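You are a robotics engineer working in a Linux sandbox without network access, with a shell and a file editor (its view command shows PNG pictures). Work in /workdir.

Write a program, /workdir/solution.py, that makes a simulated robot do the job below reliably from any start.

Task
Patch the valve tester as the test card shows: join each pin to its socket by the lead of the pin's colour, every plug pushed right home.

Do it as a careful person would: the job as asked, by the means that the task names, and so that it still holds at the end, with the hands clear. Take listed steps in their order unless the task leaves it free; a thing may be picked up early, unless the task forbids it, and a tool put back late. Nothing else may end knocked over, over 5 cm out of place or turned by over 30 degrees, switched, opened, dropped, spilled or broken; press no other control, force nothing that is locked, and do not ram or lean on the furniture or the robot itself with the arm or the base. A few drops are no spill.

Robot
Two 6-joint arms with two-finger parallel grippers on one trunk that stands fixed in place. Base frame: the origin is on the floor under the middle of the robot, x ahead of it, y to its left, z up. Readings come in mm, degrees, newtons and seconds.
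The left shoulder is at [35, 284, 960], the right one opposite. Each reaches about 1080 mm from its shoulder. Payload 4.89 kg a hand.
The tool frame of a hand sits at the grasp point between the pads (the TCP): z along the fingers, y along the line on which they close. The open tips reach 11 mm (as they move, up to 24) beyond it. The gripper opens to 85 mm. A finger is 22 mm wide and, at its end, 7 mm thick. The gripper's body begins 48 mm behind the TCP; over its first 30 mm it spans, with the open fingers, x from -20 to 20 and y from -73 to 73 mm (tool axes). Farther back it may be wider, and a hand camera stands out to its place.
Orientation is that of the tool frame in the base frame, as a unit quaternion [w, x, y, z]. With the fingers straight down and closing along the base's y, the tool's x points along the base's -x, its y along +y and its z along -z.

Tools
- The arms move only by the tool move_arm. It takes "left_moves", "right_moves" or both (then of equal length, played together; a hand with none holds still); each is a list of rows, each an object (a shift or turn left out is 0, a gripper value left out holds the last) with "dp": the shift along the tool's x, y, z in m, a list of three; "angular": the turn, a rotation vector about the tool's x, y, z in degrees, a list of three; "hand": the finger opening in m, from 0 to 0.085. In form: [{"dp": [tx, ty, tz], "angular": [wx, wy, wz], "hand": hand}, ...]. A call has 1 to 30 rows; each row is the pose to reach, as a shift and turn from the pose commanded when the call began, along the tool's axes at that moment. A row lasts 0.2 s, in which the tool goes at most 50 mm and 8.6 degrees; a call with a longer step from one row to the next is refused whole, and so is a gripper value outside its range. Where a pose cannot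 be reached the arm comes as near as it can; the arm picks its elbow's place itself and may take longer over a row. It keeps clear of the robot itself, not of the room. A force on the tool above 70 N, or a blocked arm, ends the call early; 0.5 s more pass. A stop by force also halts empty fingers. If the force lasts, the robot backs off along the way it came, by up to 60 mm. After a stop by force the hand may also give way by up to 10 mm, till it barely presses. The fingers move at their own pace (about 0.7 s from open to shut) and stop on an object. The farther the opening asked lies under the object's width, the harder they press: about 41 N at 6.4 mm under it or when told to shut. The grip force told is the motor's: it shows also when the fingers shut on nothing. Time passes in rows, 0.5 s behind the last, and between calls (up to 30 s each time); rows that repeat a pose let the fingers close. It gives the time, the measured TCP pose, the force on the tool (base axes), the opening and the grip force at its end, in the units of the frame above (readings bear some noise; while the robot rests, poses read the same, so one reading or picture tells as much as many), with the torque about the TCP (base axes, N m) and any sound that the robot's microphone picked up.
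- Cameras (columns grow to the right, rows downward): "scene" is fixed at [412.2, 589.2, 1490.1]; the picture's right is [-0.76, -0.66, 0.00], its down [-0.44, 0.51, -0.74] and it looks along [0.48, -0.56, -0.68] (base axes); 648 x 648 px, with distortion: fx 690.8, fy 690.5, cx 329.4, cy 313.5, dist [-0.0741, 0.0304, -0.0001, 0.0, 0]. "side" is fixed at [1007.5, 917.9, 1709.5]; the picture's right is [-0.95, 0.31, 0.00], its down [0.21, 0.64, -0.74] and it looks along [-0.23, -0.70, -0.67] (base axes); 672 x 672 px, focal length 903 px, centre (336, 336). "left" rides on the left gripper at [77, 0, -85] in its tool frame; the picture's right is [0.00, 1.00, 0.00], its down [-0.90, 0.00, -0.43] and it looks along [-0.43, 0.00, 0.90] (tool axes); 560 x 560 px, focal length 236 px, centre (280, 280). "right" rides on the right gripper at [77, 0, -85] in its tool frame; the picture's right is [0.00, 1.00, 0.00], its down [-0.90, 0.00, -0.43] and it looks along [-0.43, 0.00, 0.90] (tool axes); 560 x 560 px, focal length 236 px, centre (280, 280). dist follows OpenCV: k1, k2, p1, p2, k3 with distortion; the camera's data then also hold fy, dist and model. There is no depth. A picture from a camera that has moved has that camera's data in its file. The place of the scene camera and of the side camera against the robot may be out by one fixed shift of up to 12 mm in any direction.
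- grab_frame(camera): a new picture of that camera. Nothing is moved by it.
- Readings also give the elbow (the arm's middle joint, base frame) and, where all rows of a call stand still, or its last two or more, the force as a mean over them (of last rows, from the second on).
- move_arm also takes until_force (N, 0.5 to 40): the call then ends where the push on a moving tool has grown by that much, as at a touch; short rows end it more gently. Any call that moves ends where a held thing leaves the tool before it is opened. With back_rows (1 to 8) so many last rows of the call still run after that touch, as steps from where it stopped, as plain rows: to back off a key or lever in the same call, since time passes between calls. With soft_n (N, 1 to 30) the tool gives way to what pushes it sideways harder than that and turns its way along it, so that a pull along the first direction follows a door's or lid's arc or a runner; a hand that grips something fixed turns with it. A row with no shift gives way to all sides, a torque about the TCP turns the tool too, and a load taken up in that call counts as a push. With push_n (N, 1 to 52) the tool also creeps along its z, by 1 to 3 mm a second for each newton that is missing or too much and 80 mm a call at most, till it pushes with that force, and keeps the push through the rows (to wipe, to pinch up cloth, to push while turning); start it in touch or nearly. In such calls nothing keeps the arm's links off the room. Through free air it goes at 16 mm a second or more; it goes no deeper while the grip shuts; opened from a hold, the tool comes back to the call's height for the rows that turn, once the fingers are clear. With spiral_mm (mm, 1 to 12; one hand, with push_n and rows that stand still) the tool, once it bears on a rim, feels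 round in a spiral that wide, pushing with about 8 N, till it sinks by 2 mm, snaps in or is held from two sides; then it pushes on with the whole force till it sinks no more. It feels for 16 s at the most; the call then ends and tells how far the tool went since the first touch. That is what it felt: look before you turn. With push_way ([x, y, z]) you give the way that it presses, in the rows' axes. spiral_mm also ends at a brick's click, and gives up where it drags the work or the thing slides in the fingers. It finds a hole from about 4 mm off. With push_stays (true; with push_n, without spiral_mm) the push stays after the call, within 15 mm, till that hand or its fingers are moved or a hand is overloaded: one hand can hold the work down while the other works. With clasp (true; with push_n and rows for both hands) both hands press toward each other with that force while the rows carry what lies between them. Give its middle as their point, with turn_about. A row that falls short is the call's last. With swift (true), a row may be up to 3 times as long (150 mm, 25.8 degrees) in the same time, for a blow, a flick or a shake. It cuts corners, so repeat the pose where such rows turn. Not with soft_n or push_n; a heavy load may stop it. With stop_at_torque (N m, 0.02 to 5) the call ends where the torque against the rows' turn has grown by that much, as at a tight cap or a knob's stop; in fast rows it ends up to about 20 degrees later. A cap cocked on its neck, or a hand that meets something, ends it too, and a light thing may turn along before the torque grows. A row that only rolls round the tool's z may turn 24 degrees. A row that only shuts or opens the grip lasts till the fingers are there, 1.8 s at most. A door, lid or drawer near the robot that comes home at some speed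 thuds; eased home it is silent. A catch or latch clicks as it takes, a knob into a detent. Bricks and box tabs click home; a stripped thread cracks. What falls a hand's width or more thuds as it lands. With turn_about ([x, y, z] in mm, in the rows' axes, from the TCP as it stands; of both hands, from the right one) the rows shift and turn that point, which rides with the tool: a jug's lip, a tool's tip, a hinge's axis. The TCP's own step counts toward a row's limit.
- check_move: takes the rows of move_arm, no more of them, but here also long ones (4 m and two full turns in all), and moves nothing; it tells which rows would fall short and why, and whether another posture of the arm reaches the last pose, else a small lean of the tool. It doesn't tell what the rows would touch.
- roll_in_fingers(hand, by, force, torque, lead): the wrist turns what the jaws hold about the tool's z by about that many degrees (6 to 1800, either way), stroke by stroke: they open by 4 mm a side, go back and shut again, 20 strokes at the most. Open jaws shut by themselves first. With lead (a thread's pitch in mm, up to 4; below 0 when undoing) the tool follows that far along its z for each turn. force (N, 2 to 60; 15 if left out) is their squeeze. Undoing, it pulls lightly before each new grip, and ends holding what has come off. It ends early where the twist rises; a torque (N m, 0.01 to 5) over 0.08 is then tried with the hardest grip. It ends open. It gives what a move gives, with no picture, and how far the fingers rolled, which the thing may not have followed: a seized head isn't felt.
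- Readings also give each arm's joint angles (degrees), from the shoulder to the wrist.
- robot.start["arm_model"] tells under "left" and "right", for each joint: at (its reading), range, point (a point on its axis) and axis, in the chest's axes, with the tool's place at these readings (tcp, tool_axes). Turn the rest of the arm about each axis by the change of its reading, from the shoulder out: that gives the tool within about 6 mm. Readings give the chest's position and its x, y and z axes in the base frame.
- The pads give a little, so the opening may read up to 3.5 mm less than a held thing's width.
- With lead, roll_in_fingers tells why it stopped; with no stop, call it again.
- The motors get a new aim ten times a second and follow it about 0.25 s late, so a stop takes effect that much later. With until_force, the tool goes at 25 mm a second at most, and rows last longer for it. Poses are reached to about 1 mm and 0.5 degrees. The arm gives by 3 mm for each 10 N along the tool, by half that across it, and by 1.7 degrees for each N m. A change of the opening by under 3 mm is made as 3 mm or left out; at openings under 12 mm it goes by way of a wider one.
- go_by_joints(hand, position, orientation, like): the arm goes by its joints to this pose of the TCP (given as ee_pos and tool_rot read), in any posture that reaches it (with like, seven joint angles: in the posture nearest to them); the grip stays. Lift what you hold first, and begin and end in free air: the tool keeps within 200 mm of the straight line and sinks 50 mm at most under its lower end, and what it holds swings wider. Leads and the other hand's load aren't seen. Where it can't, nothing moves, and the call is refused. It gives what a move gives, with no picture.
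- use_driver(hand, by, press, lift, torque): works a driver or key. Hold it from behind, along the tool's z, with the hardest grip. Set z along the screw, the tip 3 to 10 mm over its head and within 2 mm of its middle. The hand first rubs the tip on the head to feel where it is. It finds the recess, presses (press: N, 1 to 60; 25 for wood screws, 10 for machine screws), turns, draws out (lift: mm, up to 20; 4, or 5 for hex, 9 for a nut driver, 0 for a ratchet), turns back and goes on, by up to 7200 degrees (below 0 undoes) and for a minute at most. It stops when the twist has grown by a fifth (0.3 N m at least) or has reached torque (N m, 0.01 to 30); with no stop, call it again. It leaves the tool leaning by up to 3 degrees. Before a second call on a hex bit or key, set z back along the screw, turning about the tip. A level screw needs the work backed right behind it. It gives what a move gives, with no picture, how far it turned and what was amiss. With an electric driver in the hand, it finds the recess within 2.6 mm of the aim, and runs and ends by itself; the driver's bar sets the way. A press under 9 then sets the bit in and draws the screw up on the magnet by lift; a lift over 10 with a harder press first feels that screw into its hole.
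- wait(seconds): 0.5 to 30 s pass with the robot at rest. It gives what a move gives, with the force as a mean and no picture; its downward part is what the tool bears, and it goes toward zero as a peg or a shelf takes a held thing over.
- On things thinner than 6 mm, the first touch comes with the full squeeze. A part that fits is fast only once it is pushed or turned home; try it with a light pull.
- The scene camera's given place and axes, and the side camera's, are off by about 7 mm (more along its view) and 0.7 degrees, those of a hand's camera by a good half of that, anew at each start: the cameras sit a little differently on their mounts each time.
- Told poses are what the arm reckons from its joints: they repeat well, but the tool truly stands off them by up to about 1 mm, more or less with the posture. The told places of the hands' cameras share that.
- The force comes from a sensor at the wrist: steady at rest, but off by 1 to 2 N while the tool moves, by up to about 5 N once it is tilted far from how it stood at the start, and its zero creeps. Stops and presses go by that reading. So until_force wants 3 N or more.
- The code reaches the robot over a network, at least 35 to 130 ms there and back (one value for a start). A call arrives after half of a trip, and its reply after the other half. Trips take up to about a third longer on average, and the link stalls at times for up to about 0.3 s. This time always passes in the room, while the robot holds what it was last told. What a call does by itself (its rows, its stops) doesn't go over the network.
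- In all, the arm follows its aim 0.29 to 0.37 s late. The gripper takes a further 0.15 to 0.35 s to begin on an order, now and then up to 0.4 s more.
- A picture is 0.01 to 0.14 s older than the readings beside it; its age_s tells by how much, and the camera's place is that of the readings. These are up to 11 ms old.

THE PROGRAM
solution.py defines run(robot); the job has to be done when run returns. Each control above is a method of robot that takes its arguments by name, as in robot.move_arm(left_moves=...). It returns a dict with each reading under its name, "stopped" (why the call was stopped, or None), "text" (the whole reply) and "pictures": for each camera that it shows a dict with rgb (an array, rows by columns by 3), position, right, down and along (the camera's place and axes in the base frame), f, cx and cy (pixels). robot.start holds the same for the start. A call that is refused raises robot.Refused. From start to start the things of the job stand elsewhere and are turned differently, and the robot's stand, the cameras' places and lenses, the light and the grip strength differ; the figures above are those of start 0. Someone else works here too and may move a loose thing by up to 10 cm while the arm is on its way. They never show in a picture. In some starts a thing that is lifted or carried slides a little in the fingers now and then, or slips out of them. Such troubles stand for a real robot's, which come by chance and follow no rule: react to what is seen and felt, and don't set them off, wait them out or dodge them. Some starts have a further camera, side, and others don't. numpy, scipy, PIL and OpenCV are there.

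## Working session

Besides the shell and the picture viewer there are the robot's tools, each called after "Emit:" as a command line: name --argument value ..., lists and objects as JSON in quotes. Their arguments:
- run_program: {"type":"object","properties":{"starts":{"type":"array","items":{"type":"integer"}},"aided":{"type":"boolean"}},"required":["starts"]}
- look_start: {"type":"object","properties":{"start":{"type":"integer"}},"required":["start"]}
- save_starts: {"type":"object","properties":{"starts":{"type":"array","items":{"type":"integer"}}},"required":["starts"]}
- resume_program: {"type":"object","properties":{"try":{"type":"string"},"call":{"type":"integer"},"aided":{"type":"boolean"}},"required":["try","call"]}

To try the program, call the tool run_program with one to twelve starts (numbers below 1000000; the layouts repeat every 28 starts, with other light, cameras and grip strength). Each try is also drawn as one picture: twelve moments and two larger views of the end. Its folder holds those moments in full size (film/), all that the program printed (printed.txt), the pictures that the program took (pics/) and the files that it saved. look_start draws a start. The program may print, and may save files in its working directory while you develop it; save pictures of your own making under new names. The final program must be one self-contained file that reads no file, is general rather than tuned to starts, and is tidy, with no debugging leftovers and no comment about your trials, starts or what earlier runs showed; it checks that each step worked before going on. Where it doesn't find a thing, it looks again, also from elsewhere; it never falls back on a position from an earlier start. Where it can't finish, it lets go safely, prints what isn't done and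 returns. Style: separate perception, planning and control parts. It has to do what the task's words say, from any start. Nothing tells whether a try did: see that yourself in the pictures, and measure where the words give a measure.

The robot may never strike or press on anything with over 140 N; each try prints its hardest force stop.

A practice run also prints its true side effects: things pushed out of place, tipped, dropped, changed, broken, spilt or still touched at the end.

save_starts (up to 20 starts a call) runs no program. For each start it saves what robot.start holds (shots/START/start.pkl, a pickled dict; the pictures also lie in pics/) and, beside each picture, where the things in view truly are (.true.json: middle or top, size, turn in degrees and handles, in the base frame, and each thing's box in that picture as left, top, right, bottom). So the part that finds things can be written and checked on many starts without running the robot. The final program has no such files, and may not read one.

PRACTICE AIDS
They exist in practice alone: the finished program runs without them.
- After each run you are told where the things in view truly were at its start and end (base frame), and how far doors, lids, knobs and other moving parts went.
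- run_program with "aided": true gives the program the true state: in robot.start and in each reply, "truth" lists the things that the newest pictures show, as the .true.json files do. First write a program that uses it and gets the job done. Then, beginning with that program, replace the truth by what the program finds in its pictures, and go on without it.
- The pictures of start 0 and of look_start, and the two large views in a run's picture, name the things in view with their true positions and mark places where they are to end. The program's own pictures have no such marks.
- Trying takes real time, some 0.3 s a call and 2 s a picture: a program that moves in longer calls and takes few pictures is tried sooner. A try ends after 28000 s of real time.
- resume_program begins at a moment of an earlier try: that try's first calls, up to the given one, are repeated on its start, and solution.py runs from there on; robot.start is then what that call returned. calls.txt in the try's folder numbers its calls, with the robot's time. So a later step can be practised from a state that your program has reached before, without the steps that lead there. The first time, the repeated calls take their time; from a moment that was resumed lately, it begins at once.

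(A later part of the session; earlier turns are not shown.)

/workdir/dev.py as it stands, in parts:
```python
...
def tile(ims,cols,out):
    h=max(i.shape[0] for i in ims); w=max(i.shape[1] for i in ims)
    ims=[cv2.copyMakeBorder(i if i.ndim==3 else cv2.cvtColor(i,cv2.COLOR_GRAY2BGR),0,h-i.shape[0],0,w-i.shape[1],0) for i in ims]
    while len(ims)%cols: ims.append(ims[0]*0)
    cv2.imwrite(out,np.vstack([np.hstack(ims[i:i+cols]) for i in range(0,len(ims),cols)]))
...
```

Emit:
run_program --starts '[1037,1038,1041,1042,1043,1044,1047,1048,1049,1050,1052,1053]'

```text
start 1037: the program ran to its end; ended at 1501 s after 647 calls; force stops 0; side effects: none; picture: runs/023_start1037/film.png
truly, at the start (base frame, mm): brown test lead middle [720.0, 199.0, 743.0]; brown test plug middle [683.0, 119.0, 746.0], turned -14.0 degrees; brown test plug middle [716.0, 111.0, 746.0], turned -14.0 degrees; red test lead middle [872.0, -358.0, 743.0]; red test plug middle [848.0, -274.0, 746.0], turned 5.0 degrees; red test plug middle [882.0, -271.0, 746.0], turned 5.0 degrees; orange test lead middle [932.0, 292.0, 743.0]; orange test plug middle [915.0, 206.0, 746.0], turned 0.0 degrees; orange test plug middle [949.0, 206.0, 746.0], turned 0.0 degrees; yellow test lead middle [699.0, -349.0, 743.0]; yellow test plug middle [682.0, -263.0, 746.0], turned 0.0 degrees; yellow test plug middle [716.0, -263.0, 746.0], turned 0.0 degrees; green test lead middle [807.0, 302.0, 743.0]; green test plug middle [771.0, 223.0, 746.0], turned -13.0 degrees; green test plug middle [804.0, 215.0, 746.0], turned -13.0 degrees; blue test lead middle [960.0, -344.0, 743.0]
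truly, at the end (base frame, mm): brown test lead middle [817.0, 103.0, 868.0]; brown test plug middle [858.0, 52.0, 811.0], turned -167.0 degrees; brown test plug middle [805.0, 119.0, 792.0], turned -170.0 degrees; red test lead middle [816.0, 61.0, 874.0]; red test plug middle [806.0, 85.0, 792.0], turned 35.0 degrees; red test plug middle [858.0, 86.0, 811.0], turned -88.0 degrees; orange test lead middle [796.0, 92.0, 872.0]; orange test plug middle [806.0, 51.0, 792.0], turned -113.0 degrees; orange test plug middle [858.0, 120.0, 811.0], turned 158.0 degrees; yellow test lead middle [836.0, -24.0, 868.0]; yellow test plug middle [860.0, -84.0, 811.0], turned 101.0 degrees; yellow test plug middle [806.0, 17.0, 792.0], turned -10.0 degrees; green test lead middle [799.0, -72.0, 866.0]; green test plug middle [860.0, -118.0, 811.0], turned -43.0 degrees; green test plug middle [807.0, -17.0, 792.0], turned -125.0 degrees; blue test lead middle [814.0, -81.0, 853.0]
All nine leads are patched.

start 1038: the program ran to its end; ended at 1555 s after 649 calls; force stops 0; side effects: none; picture: runs/023_start1038/film.png
truly, at the start (base frame, mm): brown test lead middle [712.0, 197.0, 743.0]; brown test plug middle [700.0, 111.0, 746.0], turned 3.0 degrees; brown test plug middle [734.0, 112.0, 746.0], turned 3.0 degrees; red test lead middle [866.0, -448.0, 743.0]; red test plug middle [846.0, -363.0, 746.0], turned 2.0 degrees; red test plug middle [880.0, -362.0, 746.0], turned 2.0 degrees; orange test lead middle [929.0, 206.0, 743.0]; orange test plug middle [916.0, 120.0, 746.0], turned 3.0 degrees; orange test plug middle [950.0, 121.0, 746.0], turned 3.0 degrees; yellow test lead middle [696.0, -463.0, 743.0]; yellow test plug middle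 [696.0, -375.0, 746.0], turned -11.0 degrees; yellow test plug middle [729.0, -382.0, 746.0], turned -11.0 degrees; green test lead middle [791.0, 204.0, 743.0]; green test plug middle [779.0, 118.0, 746.0], turned 3.0 degrees; green test plug middle [813.0, 120.0, 746.0], turned 3.0 degrees; blue test lead middle [997.0, -464.0, 743.0]
truly, at the end (base frame, mm): brown test lead middle [781.0, -40.0, 879.0]; brown test plug middle [836.0, -57.0, 811.0], turned 158.0 degrees; brown test plug middle [773.0, 2.0, 792.0], turned -164.0 degrees; red test lead middle [793.0, -54.0, 873.0]; red test plug middle [779.0, -32.0, 792.0], turned 27.0 degrees; red test plug middle [831.0, -23.0, 811.0], turned -55.0 degrees; orange test lead middle [793.0, -39.0, 881.0]; orange test plug middle [825.0, 10.0, 811.0], turned 161.0 degrees; orange test plug middle [784.0, -65.0, 792.0], turned -167.0 degrees; yellow test lead middle [820.0, -138.0, 876.0]; yellow test plug middle [858.0, -191.0, 811.0], turned 93.0 degrees; yellow test plug middle [789.0, -99.0, 792.0], turned 26.0 degrees; green test lead middle [812.0, -170.0, 878.0]; green test plug middle [795.0, -132.0, 792.0], turned -120.0 degrees; green test plug middle [863.0, -225.0, 811.0], turned -95.0 degrees; blue test lead middle [814.0, -191.0, 851.0]
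All nine leads are patched.

start 1041: the program ran to its end; ended at 1545 s after 643 calls; force stops 0; side effects: none; picture: runs/023_start1041/film.png
truly, at the start (base frame, mm): brown test lead middle [641.0, 149.0, 743.0]; brown test plug middle [628.0, 63.0, 746.0], turned 3.0 degrees; brown test plug middle [662.0, 65.0, 746.0], turned 3.0 degrees; red test lead middle [812.0, -498.0, 743.0]; red test plug middle [794.0, -412.0, 746.0], turned 1.0 degrees; red test plug middle [828.0, -412.0, 746.0], turned 1.0 degrees; orange test lead middle [883.0, 134.0, 743.0]; orange test plug middle [863.0, 49.0, 746.0], turned -2.0 degrees; orange test plug middle [897.0, 48.0, 746.0], turned -2.0 degrees; yellow test lead middle [644.0, -390.0, 743.0]; yellow test plug middle [650.0, -303.0, 746.0], turned -15.0 degrees; yellow test plug middle [682.0, -312.0, 746.0], turned -15.0 degrees; green test lead middle [716.0, 125.0, 743.0]; green test plug middle [723.0, 38.0, 746.0], turned 15.0 degrees; green test plug middle [755.0, 47.0, 746.0], turned 15.0 degrees; blue test lead middle [864.0, -507.0, 743.0]
truly, at the end (base frame, mm): brown test lead middle [792.0, -53.0, 846.0]; brown test plug middle [777.0, -42.0, 792.0], turned -109.0 degrees; brown test plug middle [827.0, -112.0, 811.0], turned 89.0 degrees; red test lead middle [785.0, -100.0, 874.0]; red test plug middle [776.0, -76.0, 792.0], turned 21.0 degrees; red test plug middle [828.0, -78.0, 811.0], turned -69.0 degrees; orange test lead middle [788.0, -87.0, 881.0]; orange test plug middle [830.0, -44.0, 811.0], turned 127.0 degrees; orange test plug middle [774.0, -110.0, 792.0], turned -172.0 degrees; yellow test lead middle [790.0, -183.0, 876.0]; yellow test plug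 middle [822.0, -247.0, 812.0], turned 105.0 degrees; yellow test plug middle [773.0, -144.0, 792.0], turned 22.0 degrees; green test lead middle [785.0, -220.0, 878.0]; green test plug middle [772.0, -178.0, 792.0], turned -154.0 degrees; green test plug middle [820.0, -282.0, 811.0], turned -101.0 degrees; blue test lead middle [785.0, -191.0, 876.0]
All nine leads are patched.

start 1042: the program ran to its end; ended at 1488 s after 641 calls; force stops 0; side effects: none; picture: runs/023_start1042/film.png
truly, at the start (base frame, mm): brown test lead middle [684.0, 160.0, 743.0]; brown test plug middle [675.0, 74.0, 746.0], turned 5.0 degrees; brown test plug middle [708.0, 77.0, 746.0], turned 5.0 degrees; red test lead middle [814.0, -421.0, 743.0]; red test plug middle [795.0, -336.0, 746.0], turned 1.0 degrees; red test plug middle [829.0, -335.0, 746.0], turned 1.0 degrees; orange test lead middle [883.0, 242.0, 743.0]; orange test plug middle [865.0, 157.0, 746.0], turned 0.0 degrees; orange test plug middle [899.0, 156.0, 746.0], turned 0.0 degrees; yellow test lead middle [637.0, -427.0, 743.0]; yellow test plug middle [653.0, -341.0, 746.0], turned -22.0 degrees; yellow test plug middle [684.0, -353.0, 746.0], turned -21.0 degrees; green test lead middle [739.0, 251.0, 743.0]; green test plug middle [722.0, 165.0, 746.0], turned 0.0 degrees; green test plug middle [756.0, 165.0, 746.0], turned 0.0 degrees; blue test lead middle [955.0, -398.0, 743.0]
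truly, at the end (base frame, mm): brown test lead middle [787.0, 22.0, 879.0]; brown test plug middle [840.0, -4.0, 811.0], turned 135.0 degrees; brown test plug middle [787.0, 64.0, 792.0], turned -173.0 degrees; red test lead middle [797.0, 6.0, 874.0]; red test plug middle [787.0, 30.0, 792.0], turned 13.0 degrees; red test plug middle [839.0, 30.0, 811.0], turned -61.0 degrees; orange test lead middle [798.0, 20.0, 881.0]; orange test plug middle [839.0, 64.0, 811.0], turned 139.0 degrees; orange test plug middle [787.0, -4.0, 792.0], turned 178.0 degrees; yellow test lead middle [780.0, -93.0, 874.0]; yellow test plug middle [787.0, -38.0, 792.0], turned -35.0 degrees; yellow test plug middle [840.0, -140.0, 811.0], turned 116.0 degrees; green test lead middle [779.0, -129.0, 872.0]; green test plug middle [840.0, -174.0, 811.0], turned -39.0 degrees; green test plug middle [787.0, -72.0, 792.0], turned 171.0 degrees; blue test lead middle [793.0, -133.0, 842.0]
All nine leads are patched.

start 1043: the program ran to its end; ended at 1503 s after 635 calls; force stops 0; side effects: none; picture: runs/023_start1043/film.png
truly, at the start (base frame, mm): brown test lead middle [681.0, 114.0, 743.0]; brown test plug middle [684.0, 26.0, 746.0], turned 13.0 degrees; brown test plug middle [717.0, 34.0, 746.0], turned 13.0 degrees; red test lead middle [866.0, -444.0, 743.0]; red test plug middle [851.0, -358.0, 746.0], turned -1.0 degrees; red test plug middle [885.0, -359.0, 746.0], turned -1.0 degrees; orange test lead middle [932.0, 192.0, 743.0]; orange test plug middle [915.0, 106.0, 746.0], turned 0.0 degrees; orange test plug middle [949.0, 106.0, 746.0], turned 0.0 degrees; yellow test lead middle [733.0, -349.0, 743.0]; yellow test plug middle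 [696.0, -270.0, 746.0], turned 14.0 degrees; yellow test plug middle [729.0, -262.0, 746.0], turned 14.0 degrees; green test lead middle [761.0, 201.0, 743.0]; green test plug middle [771.0, 114.0, 746.0], turned 18.0 degrees; green test plug middle [803.0, 125.0, 746.0], turned 18.0 degrees; blue test lead middle [961.0, -478.0, 743.0]
truly, at the end (base frame, mm): brown test lead middle [838.0, 4.0, 843.0]; brown test plug middle [823.0, 21.0, 792.0], turned -105.0 degrees; brown test plug middle [878.0, -45.0, 811.0], turned 141.0 degrees; red test lead middle [835.0, -36.0, 874.0]; red test plug middle [825.0, -13.0, 792.0], turned 17.0 degrees; red test plug middle [877.0, -11.0, 811.0], turned -61.0 degrees; orange test lead middle [835.0, -19.0, 882.0]; orange test plug middle [876.0, 23.0, 811.0], turned 176.0 degrees; orange test plug middle [826.0, -47.0, 792.0], turned -176.0 degrees; yellow test lead middle [854.0, -125.0, 875.0]; yellow test plug middle [883.0, -181.0, 811.0], turned 81.0 degrees; yellow test plug middle [827.0, -81.0, 792.0], turned 21.0 degrees; green test lead middle [844.0, -158.0, 879.0]; green test plug middle [828.0, -115.0, 792.0], turned -117.0 degrees; green test plug middle [885.0, -215.0, 811.0], turned -101.0 degrees; blue test lead middle [840.0, -176.0, 855.0]
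All nine leads are patched.

start 1044: the program ran to its end; ended at 1491 s after 653 calls; force stops 0; side effects: none; picture: runs/023_start1044/film.png
truly, at the start (base frame, mm): brown test lead middle [634.0, 149.0, 743.0]; brown test plug middle [631.0, 62.0, 746.0], turned 9.0 degrees; brown test plug middle [664.0, 67.0, 746.0], turned 9.0 degrees; red test lead middle [815.0, -432.0, 743.0]; red test plug middle [798.0, -347.0, 746.0], turned 0.0 degrees; red test plug middle [832.0, -347.0, 746.0], turned 0.0 degrees; orange test lead middle [886.0, 199.0, 743.0]; orange test plug middle [868.0, 113.0, 746.0], turned 0.0 degrees; orange test plug middle [902.0, 113.0, 746.0], turned 0.0 degrees; yellow test lead middle [633.0, -351.0, 743.0]; yellow test plug middle [636.0, -264.0, 746.0], turned -13.0 degrees; yellow test plug middle [669.0, -272.0, 746.0], turned -13.0 degrees; green test lead middle [758.0, 240.0, 743.0]; green test plug middle [726.0, 159.0, 746.0], turned -10.0 degrees; green test plug middle [760.0, 153.0, 746.0], turned -10.0 degrees; blue test lead middle [892.0, -435.0, 743.0]
truly, at the end (base frame, mm): brown test lead middle [733.0, -24.0, 876.0]; brown test plug middle [789.0, -43.0, 811.0], turned 111.0 degrees; brown test plug middle [734.0, 23.0, 792.0], turned -166.0 degrees; red test lead middle [747.0, -35.0, 873.0]; red test plug middle [735.0, -11.0, 792.0], turned 24.0 degrees; red test plug middle [788.0, -9.0, 811.0], turned -66.0 degrees; orange test lead middle [749.0, -24.0, 880.0]; orange test plug middle [786.0, 25.0, 811.0], turned 116.0 degrees; orange test plug middle [737.0, -45.0, 792.0], turned 180.0 degrees; yellow test lead middle [764.0, -121.0, 875.0]; yellow test plug middle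 [795.0, -179.0, 811.0], turned 95.0 degrees; yellow test plug middle [738.0, -79.0, 792.0], turned 16.0 degrees; green test lead middle [735.0, -169.0, 874.0]; green test plug middle [797.0, -213.0, 811.0], turned -39.0 degrees; green test plug middle [740.0, -113.0, 792.0], turned 153.0 degrees; blue test lead middle [751.0, -177.0, 851.0]
All nine leads are patched.

start 1047: the program ran to its end; ended at 1483 s after 642 calls; force stops 0; side effects: none; picture: runs/023_start1047/film.png
truly, at the start (base frame, mm): brown test lead middle [716.0, 172.0, 743.0]; brown test plug middle [682.0, 92.0, 746.0], turned -12.0 degrees; brown test plug middle [715.0, 85.0, 746.0], turned -12.0 degrees; red test lead middle [864.0, -376.0, 743.0]; red test plug middle [845.0, -291.0, 746.0], turned 1.0 degrees; red test plug middle [879.0, -291.0, 746.0], turned 1.0 degrees; orange test lead middle [932.0, 242.0, 743.0]; orange test plug middle [915.0, 156.0, 746.0], turned 0.0 degrees; orange test plug middle [949.0, 156.0, 746.0], turned 0.0 degrees; yellow test lead middle [687.0, -274.0, 743.0]; yellow test plug middle [684.0, -187.0, 746.0], turned -9.0 degrees; yellow test plug middle [718.0, -192.0, 746.0], turned -9.0 degrees; green test lead middle [766.0, 265.0, 743.0]; green test plug middle [768.0, 178.0, 746.0], turned 13.0 degrees; green test plug middle [801.0, 185.0, 746.0], turned 13.0 degrees; blue test lead middle [1001.0, -418.0, 743.0]
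truly, at the end (base frame, mm): brown test lead middle [809.0, 48.0, 880.0]; brown test plug middle [857.0, 11.0, 811.0], turned 173.0 degrees; brown test plug middle [805.0, 80.0, 792.0], turned -178.0 degrees; red test lead middle [815.0, 23.0, 875.0]; red test plug middle [805.0, 46.0, 792.0], turned 32.0 degrees; red test plug middle [857.0, 45.0, 811.0], turned -88.0 degrees; orange test lead middle [815.0, 40.0, 882.0]; orange test plug middle [858.0, 79.0, 811.0], turned 175.0 degrees; orange test plug middle [804.0, 12.0, 792.0], turned 180.0 degrees; yellow test lead middle [831.0, -65.0, 870.0]; yellow test plug middle [855.0, -125.0, 811.0], turned 99.0 degrees; yellow test plug middle [804.0, -22.0, 792.0], turned -11.0 degrees; green test lead middle [794.0, -112.0, 868.0]; green test plug middle [854.0, -159.0, 811.0], turned -43.0 degrees; green test plug middle [803.0, -56.0, 792.0], turned -142.0 degrees; blue test lead middle [809.0, -120.0, 853.0]
All nine leads are patched.

start 1048: the program ran to its end; ended at 1486 s after 636 calls; force stops 0; side effects: none; picture: runs/023_start1048/film.png
truly, at the start (base frame, mm): brown test lead middle [729.0, 331.0, 743.0]; brown test plug middle [698.0, 250.0, 746.0], turned -10.0 degrees; brown test plug middle [732.0, 244.0, 746.0], turned -10.0 degrees; red test lead middle [855.0, -350.0, 743.0]; red test plug middle [847.0, -263.0, 746.0], turned -6.0 degrees; red test plug middle [880.0, -266.0, 746.0], turned -6.0 degrees; orange test lead middle [933.0, 334.0, 743.0]; orange test plug middle [915.0, 248.0, 746.0], turned -1.0 degrees; orange test plug middle [949.0, 248.0, 746.0], turned -1.0 degrees; yellow test lead middle [696.0, -254.0, 743.0]; yellow test plug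 middle [703.0, -167.0, 746.0], turned -16.0 degrees; yellow test plug middle [735.0, -176.0, 746.0], turned -16.0 degrees; green test lead middle [789.0, 295.0, 743.0]; green test plug middle [772.0, 209.0, 746.0], turned 1.0 degrees; green test plug middle [806.0, 209.0, 746.0], turned 1.0 degrees; blue test lead middle [930.0, -334.0, 743.0]
truly, at the end (base frame, mm): brown test lead middle [857.0, 101.0, 844.0]; brown test plug middle [848.0, 121.0, 792.0], turned -115.0 degrees; brown test plug middle [891.0, 47.0, 811.0], turned 120.0 degrees; red test lead middle [849.0, 62.0, 873.0]; red test plug middle [843.0, 87.0, 792.0], turned 26.0 degrees; red test plug middle [896.0, 81.0, 811.0], turned -97.0 degrees; orange test lead middle [851.0, 82.0, 882.0]; orange test plug middle [900.0, 114.0, 811.0], turned 156.0 degrees; orange test plug middle [839.0, 54.0, 792.0], turned 174.0 degrees; yellow test lead middle [854.0, -25.0, 872.0]; yellow test plug middle [874.0, -88.0, 811.0], turned 94.0 degrees; yellow test plug middle [835.0, 20.0, 792.0], turned -19.0 degrees; green test lead middle [829.0, -57.0, 878.0]; green test plug middle [830.0, -14.0, 792.0], turned -123.0 degrees; green test plug middle [869.0, -122.0, 811.0], turned -112.0 degrees; blue test lead middle [828.0, -78.0, 853.0]
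All nine leads are patched.

start 1049: the program ran to its end; ended at 1498 s after 650 calls; force stops 0; side effects: none; picture: runs/023_start1049/film.png
truly, at the start (base frame, mm): brown test lead middle [657.0, 301.0, 743.0]; brown test plug middle [637.0, 216.0, 746.0], turned -2.0 degrees; brown test plug middle [671.0, 215.0, 746.0], turned -2.0 degrees; red test lead middle [815.0, -332.0, 743.0]; red test plug middle [798.0, -247.0, 746.0], turned 0.0 degrees; red test plug middle [832.0, -247.0, 746.0], turned 0.0 degrees; orange test lead middle [880.0, 303.0, 743.0]; orange test plug middle [865.0, 217.0, 746.0], turned 1.0 degrees; orange test plug middle [899.0, 218.0, 746.0], turned 1.0 degrees; yellow test lead middle [651.0, -194.0, 743.0]; yellow test plug middle [661.0, -108.0, 746.0], turned -18.0 degrees; yellow test plug middle [694.0, -118.0, 746.0], turned -18.0 degrees; green test lead middle [697.0, 166.0, 743.0]; green test plug middle [649.0, 94.0, 746.0], turned -23.0 degrees; green test plug middle [680.0, 81.0, 746.0], turned -23.0 degrees; blue test lead middle [985.0, -334.0, 743.0]
truly, at the end (base frame, mm): brown test lead middle [770.0, 60.0, 879.0]; brown test plug middle [826.0, 44.0, 811.0], turned 145.0 degrees; brown test plug middle [762.0, 101.0, 792.0], turned -163.0 degrees; red test lead middle [764.0, 76.0, 880.0]; red test plug middle [820.0, 77.0, 811.0], turned -105.0 degrees; red test plug middle [768.0, 68.0, 792.0], turned 61.0 degrees; orange test lead middle [782.0, 61.0, 881.0]; orange test plug middle [814.0, 111.0, 811.0], turned 148.0 degrees; orange test plug middle [774.0, 34.0, 792.0], turned -171.0 degrees; yellow test lead middle [813.0, -36.0, 873.0]; yellow test plug middle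 [849.0, -90.0, 811.0], turned 103.0 degrees; yellow test plug middle [780.0, 1.0, 792.0], turned 23.0 degrees; green test lead middle [802.0, -75.0, 879.0]; green test plug middle [786.0, -33.0, 792.0], turned -127.0 degrees; green test plug middle [855.0, -124.0, 811.0], turned -95.0 degrees; blue test lead middle [803.0, -94.0, 853.0]
All nine leads are patched.

start 1050: the program ran to its end; ended at 1513 s after 651 calls; force stops 0; side effects: none; picture: runs/023_start1050/film.png
truly, at the start (base frame, mm): brown test lead middle [654.0, 247.0, 743.0]; brown test plug middle [655.0, 159.0, 746.0], turned 12.0 degrees; brown test plug middle [688.0, 166.0, 746.0], turned 12.0 degrees; red test lead middle [815.0, -432.0, 743.0]; red test plug middle [798.0, -346.0, 746.0], turned 0.0 degrees; red test plug middle [832.0, -346.0, 746.0], turned 0.0 degrees; orange test lead middle [879.0, 192.0, 743.0]; orange test plug middle [865.0, 106.0, 746.0], turned 2.0 degrees; orange test plug middle [899.0, 107.0, 746.0], turned 2.0 degrees; yellow test lead middle [660.0, -339.0, 743.0]; yellow test plug middle [641.0, -254.0, 746.0], turned 1.0 degrees; yellow test plug middle [675.0, -254.0, 746.0], turned 1.0 degrees; green test lead middle [713.0, 120.0, 743.0]; green test plug middle [653.0, 57.0, 746.0], turned -33.0 degrees; green test plug middle [682.0, 39.0, 746.0], turned -33.0 degrees; blue test lead middle [882.0, -470.0, 743.0]
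truly, at the end (base frame, mm): brown test lead middle [801.0, -2.0, 845.0]; brown test plug middle [787.0, 13.0, 792.0], turned -109.0 degrees; brown test plug middle [835.0, -58.0, 811.0], turned 111.0 degrees; red test lead middle [782.0, -11.0, 880.0]; red test plug middle [837.0, -24.0, 811.0], turned -120.0 degrees; red test plug middle [785.0, -21.0, 792.0], turned 53.0 degrees; orange test lead middle [798.0, -30.0, 882.0]; orange test plug middle [839.0, 10.0, 811.0], turned 150.0 degrees; orange test plug middle [782.0, -55.0, 792.0], turned -176.0 degrees; yellow test lead middle [806.0, -134.0, 872.0]; yellow test plug middle [826.0, -194.0, 811.0], turned 83.0 degrees; yellow test plug middle [780.0, -89.0, 792.0], turned 10.0 degrees; green test lead middle [791.0, -165.0, 878.0]; green test plug middle [778.0, -123.0, 792.0], turned -125.0 degrees; green test plug middle [824.0, -228.0, 811.0], turned -116.0 degrees; blue test lead middle [783.0, -185.0, 852.0]
All nine leads are patched.

start 1052: the program ran to its end; ended at 1501 s after 653 calls; force stops 0; side effects: none; picture: runs/023_start1052/film.png
truly, at the start (base frame, mm): brown test lead middle [680.0, 319.0, 743.0]; brown test plug middle [657.0, 235.0, 746.0], turned -4.0 degrees; brown test plug middle [691.0, 232.0, 746.0], turned -4.0 degrees; red test lead middle [809.0, -329.0, 743.0]; red test plug middle [798.0, -243.0, 746.0], turned -4.0 degrees; red test plug middle [832.0, -245.0, 746.0], turned -4.0 degrees; orange test lead middle [887.0, 287.0, 743.0]; orange test plug middle [868.0, 202.0, 746.0], turned -1.0 degrees; orange test plug middle [902.0, 202.0, 746.0], turned -1.0 degrees; yellow test lead middle [641.0, -226.0, 743.0]; yellow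 test plug middle [624.0, -140.0, 746.0], turned 0.0 degrees; yellow test plug middle [658.0, -140.0, 746.0], turned 0.0 degrees; green test lead middle [744.0, 292.0, 743.0]; green test plug middle [727.0, 206.0, 746.0], turned 0.0 degrees; green test plug middle [761.0, 206.0, 746.0], turned 0.0 degrees; blue test lead middle [917.0, -346.0, 743.0]
truly, at the end (base frame, mm): brown test lead middle [742.0, 98.0, 845.0]; brown test plug middle [726.0, 109.0, 792.0], turned -100.0 degrees; brown test plug middle [784.0, 46.0, 811.0], turned 103.0 degrees; red test lead middle [741.0, 51.0, 873.0]; red test plug middle [729.0, 75.0, 792.0], turned 31.0 degrees; red test plug middle [781.0, 80.0, 811.0], turned -62.0 degrees; orange test lead middle [742.0, 66.0, 881.0]; orange test plug middle [778.0, 114.0, 811.0], turned 143.0 degrees; orange test plug middle [732.0, 41.0, 792.0], turned -177.0 degrees; yellow test lead middle [769.0, -31.0, 868.0]; yellow test plug middle [796.0, -90.0, 811.0], turned 100.0 degrees; yellow test plug middle [735.0, 7.0, 792.0], turned 18.0 degrees; green test lead middle [756.0, -69.0, 879.0]; green test plug middle [738.0, -27.0, 792.0], turned -143.0 degrees; green test plug middle [799.0, -124.0, 811.0], turned -100.0 degrees; blue test lead middle [751.0, -90.0, 851.0]
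All nine leads are patched.

start 1053: the program ran to its end; ended at 1499 s after 648 calls; force stops 0; side effects: none; picture: runs/023_start1053/film.png
truly, at the start (base frame, mm): brown test lead middle [660.0, 173.0, 743.0]; brown test plug middle [646.0, 87.0, 746.0], turned 2.0 degrees; brown test plug middle [680.0, 88.0, 746.0], turned 2.0 degrees; red test lead middle [808.0, -383.0, 743.0]; red test plug middle [800.0, -297.0, 746.0], turned -6.0 degrees; red test plug middle [833.0, -300.0, 746.0], turned -6.0 degrees; orange test lead middle [882.0, 242.0, 743.0]; orange test plug middle [865.0, 156.0, 746.0], turned 0.0 degrees; orange test plug middle [899.0, 156.0, 746.0], turned 0.0 degrees; yellow test lead middle [642.0, -376.0, 743.0]; yellow test plug middle [646.0, -289.0, 746.0], turned -14.0 degrees; yellow test plug middle [679.0, -297.0, 746.0], turned -14.0 degrees; green test lead middle [723.0, 249.0, 743.0]; green test plug middle [714.0, 162.0, 746.0], turned 5.0 degrees; green test plug middle [748.0, 165.0, 746.0], turned 5.0 degrees; blue test lead middle [1006.0, -352.0, 743.0]
truly, at the end (base frame, mm): brown test lead middle [764.0, 38.0, 879.0]; brown test plug middle [815.0, 11.0, 811.0], turned 158.0 degrees; brown test plug middle [762.0, 79.0, 792.0], turned -175.0 degrees; red test lead middle [773.0, 21.0, 874.0]; red test plug middle [762.0, 45.0, 792.0], turned 18.0 degrees; red test plug middle [815.0, 45.0, 811.0], turned -64.0 degrees; orange test lead middle [774.0, 36.0, 882.0]; orange test plug middle [815.0, 79.0, 811.0], turned 163.0 degrees; orange test plug middle [763.0, 11.0, 792.0], turned 178.0 degrees; yellow test lead middle [766.0, -84.0, 875.0]; yellow test plug middle [763.0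, -23.0, 792.0], turned -34.0 degrees; yellow test plug middle [816.0, -125.0, 811.0], turned 112.0 degrees; green test lead middle [774.0, -98.0, 878.0]; green test plug middle [763.0, -57.0, 792.0], turned -122.0 degrees; green test plug middle [816.0, -159.0, 811.0], turned -105.0 degrees; blue test lead middle [771.0, -120.0, 854.0]
All nine leads are patched.
```

```bash
cd /workdir && for d in runs/023_*; do echo $d $(cat $d/printed.txt | tr '\n' ';'); done; ls runs/023_start1037 runs/023_start1037/film; ls runs/023_start1037/pics | tail -12; cat show.py; cat crop.py
```

```text
runs/023_start1037 All nine leads are patched.;
runs/023_start1038 All nine leads are patched.;
runs/023_start1041 All nine leads are patched.;
runs/023_start1042 All nine leads are patched.;
runs/023_start1043 All nine leads are patched.;
runs/023_start1044 All nine leads are patched.;
runs/023_start1047 All nine leads are patched.;
runs/023_start1048 All nine leads are patched.;
runs/023_start1049 All nine leads are patched.;
runs/023_start1050 All nine leads are patched.;
runs/023_start1052 All nine leads are patched.;
runs/023_start1053 All nine leads are patched.;
runs/023_start1037:
calls.txt
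film
film.png
pics
printed.txt
solution.py

runs/023_start1037/film:
00_0s.png
01_40s.png
02_113s.png
03_168s.png
04_238s.png
05_334s.png
06_522s.png
07_722s.png
08_896s.png
09_1054s.png
10_1307s.png
11_1501s.png
687_left.json
687_left.png
690_left.json
690_left.png
698_left.json
698_left.png
700_left.json
700_left.png
703_right.json
703_right.png
705_right.json
705_right.png
from dev import *
out,cols,size=sys.argv[1],int(sys.argv[2]),int(sys.argv[3]); ims=[]
for f in [f for f in sys.argv[4:] if '_touch' not in f]:
    im=bgr(V(f).rgb) if f.endswith('pkl') else cv2.imread(f)
    im=cv2.resize(im,(size,size),interpolation=cv2.INTER_CUBIC if size>im.shape[0] else cv2.INTER_AREA)
    cv2.putText(im,f.split('start')[-1][:-4],(4,14),0,0.45,(255,255,255),1); ims.append(im)
tile(ims,cols,out)
from dev import *
# crop.py out cols x0 y0 x1 y1 k files...
out,cols=sys.argv[1],int(sys.argv[2]); x0,y0,x1,y1,k=map(int,sys.argv[3:8]); ims=[]
for f in sys.argv[8:]:
    im=bgr(V(f).rgb) if f.endswith('pkl') else cv2.imread(f)
    im=cv2.resize(im[y0:y1,x0:x1],None,fx=k,fy=k,interpolation=cv2.INTER_CUBIC)
    im=(255*(im/255.)**0.75).astype(np.uint8)
    cv2.putText(im,f.split('start')[-1][:-4].replace('take_hanging','th').replace('plug_in','pi'),(2,12),0,0.4,(255,255,255),1); ims.append(im)
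tile(ims,cols,out)
```

View /workdir/runs/023_start1037/film.png

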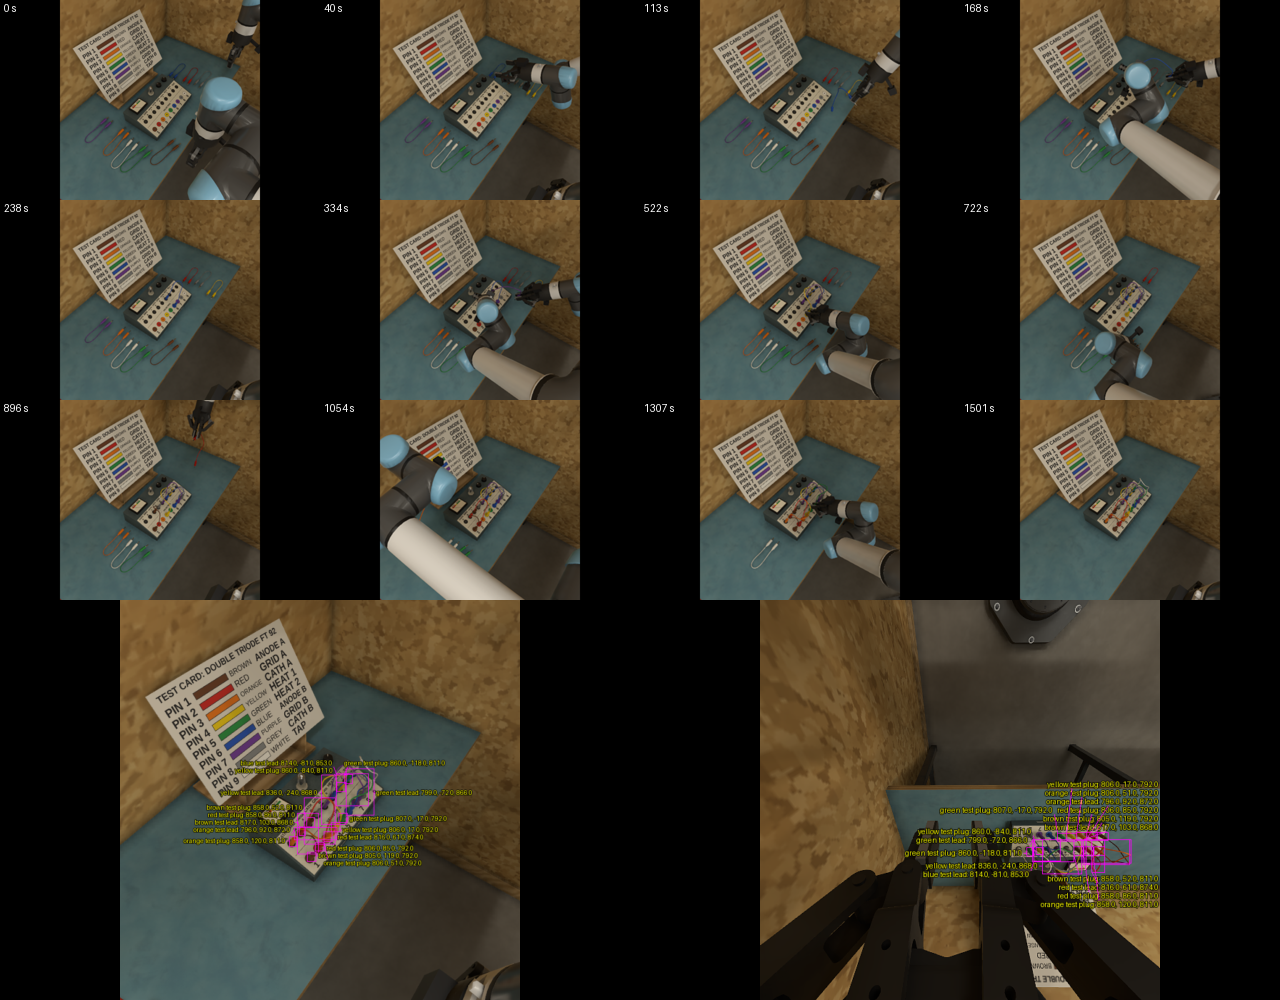

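```bash
cd /workdir && cat > endv.py <<'EOF'
from dev import *
import glob
# endv.py out which dirs... : the last inspection pictures, cropped round the picture's middle
out,which=sys.argv[1],int(sys.argv[2]); ims=[]
for d in sys.argv[3:]:
    fs=sorted(glob.glob(d+'/pics/*.png'),key=lambda f:int(f.split('/')[-1].split('_')[0]))[-4:]
    im=cv2.imread(fs[which])[205:355,130:430]
    im=cv2.resize(im,None,fx=2.6,fy=2.6,interpolation=cv2.INTER_CUBIC)
    im=(255*(im/255.)**0.75).astype(np.uint8)
    cv2.putText(im,d.split('start')[-1],(2,14),0,0.5,(255,255,255),1); ims.append(im)
tile(ims,2,out)
EOF
python endv.py v/a.png 0 runs/023_start10{37,38,41,42,43,44}; python endv.py v/b.png 0 runs/023_start10{47,48,49,50,52,53}; for d in runs/023_*; do echo $d snaps $(grep -c snap $d/calls.txt) pops $(grep -c pop $d/calls.txt) thuds $(grep -c thud $d/calls.txt); done; sed -n 100,104p runs/023_start1037/calls.txt
```

```text
runs/023_start1037 snaps 0 pops 0 thuds 0
runs/023_start1038 snaps 0 pops 0 thuds 0
runs/023_start1041 snaps 0 pops 0 thuds 0
runs/023_start1042 snaps 0 pops 0 thuds 0
runs/023_start1043 snaps 0 pops 0 thuds 0
runs/023_start1044 snaps 0 pops 0 thuds 0
runs/023_start1047 snaps 0 pops 0 thuds 0
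runs/023_start1048 snaps 0 pops 0 thuds 0
runs/023_start1049 snaps 0 pops 0 thuds 0
runs/023_start1050 snaps 0 pops 0 thuds 0
runs/023_start1052 snaps 0 pops 0 thuds 0
runs/023_start1053 snaps 0 pops 0 thuds 0
100 224.1 s move_arm
101 226.5 s move_arm
102 227.8 s move_arm
103 234.1 s move_arm
104 238.4 s move_arm
```

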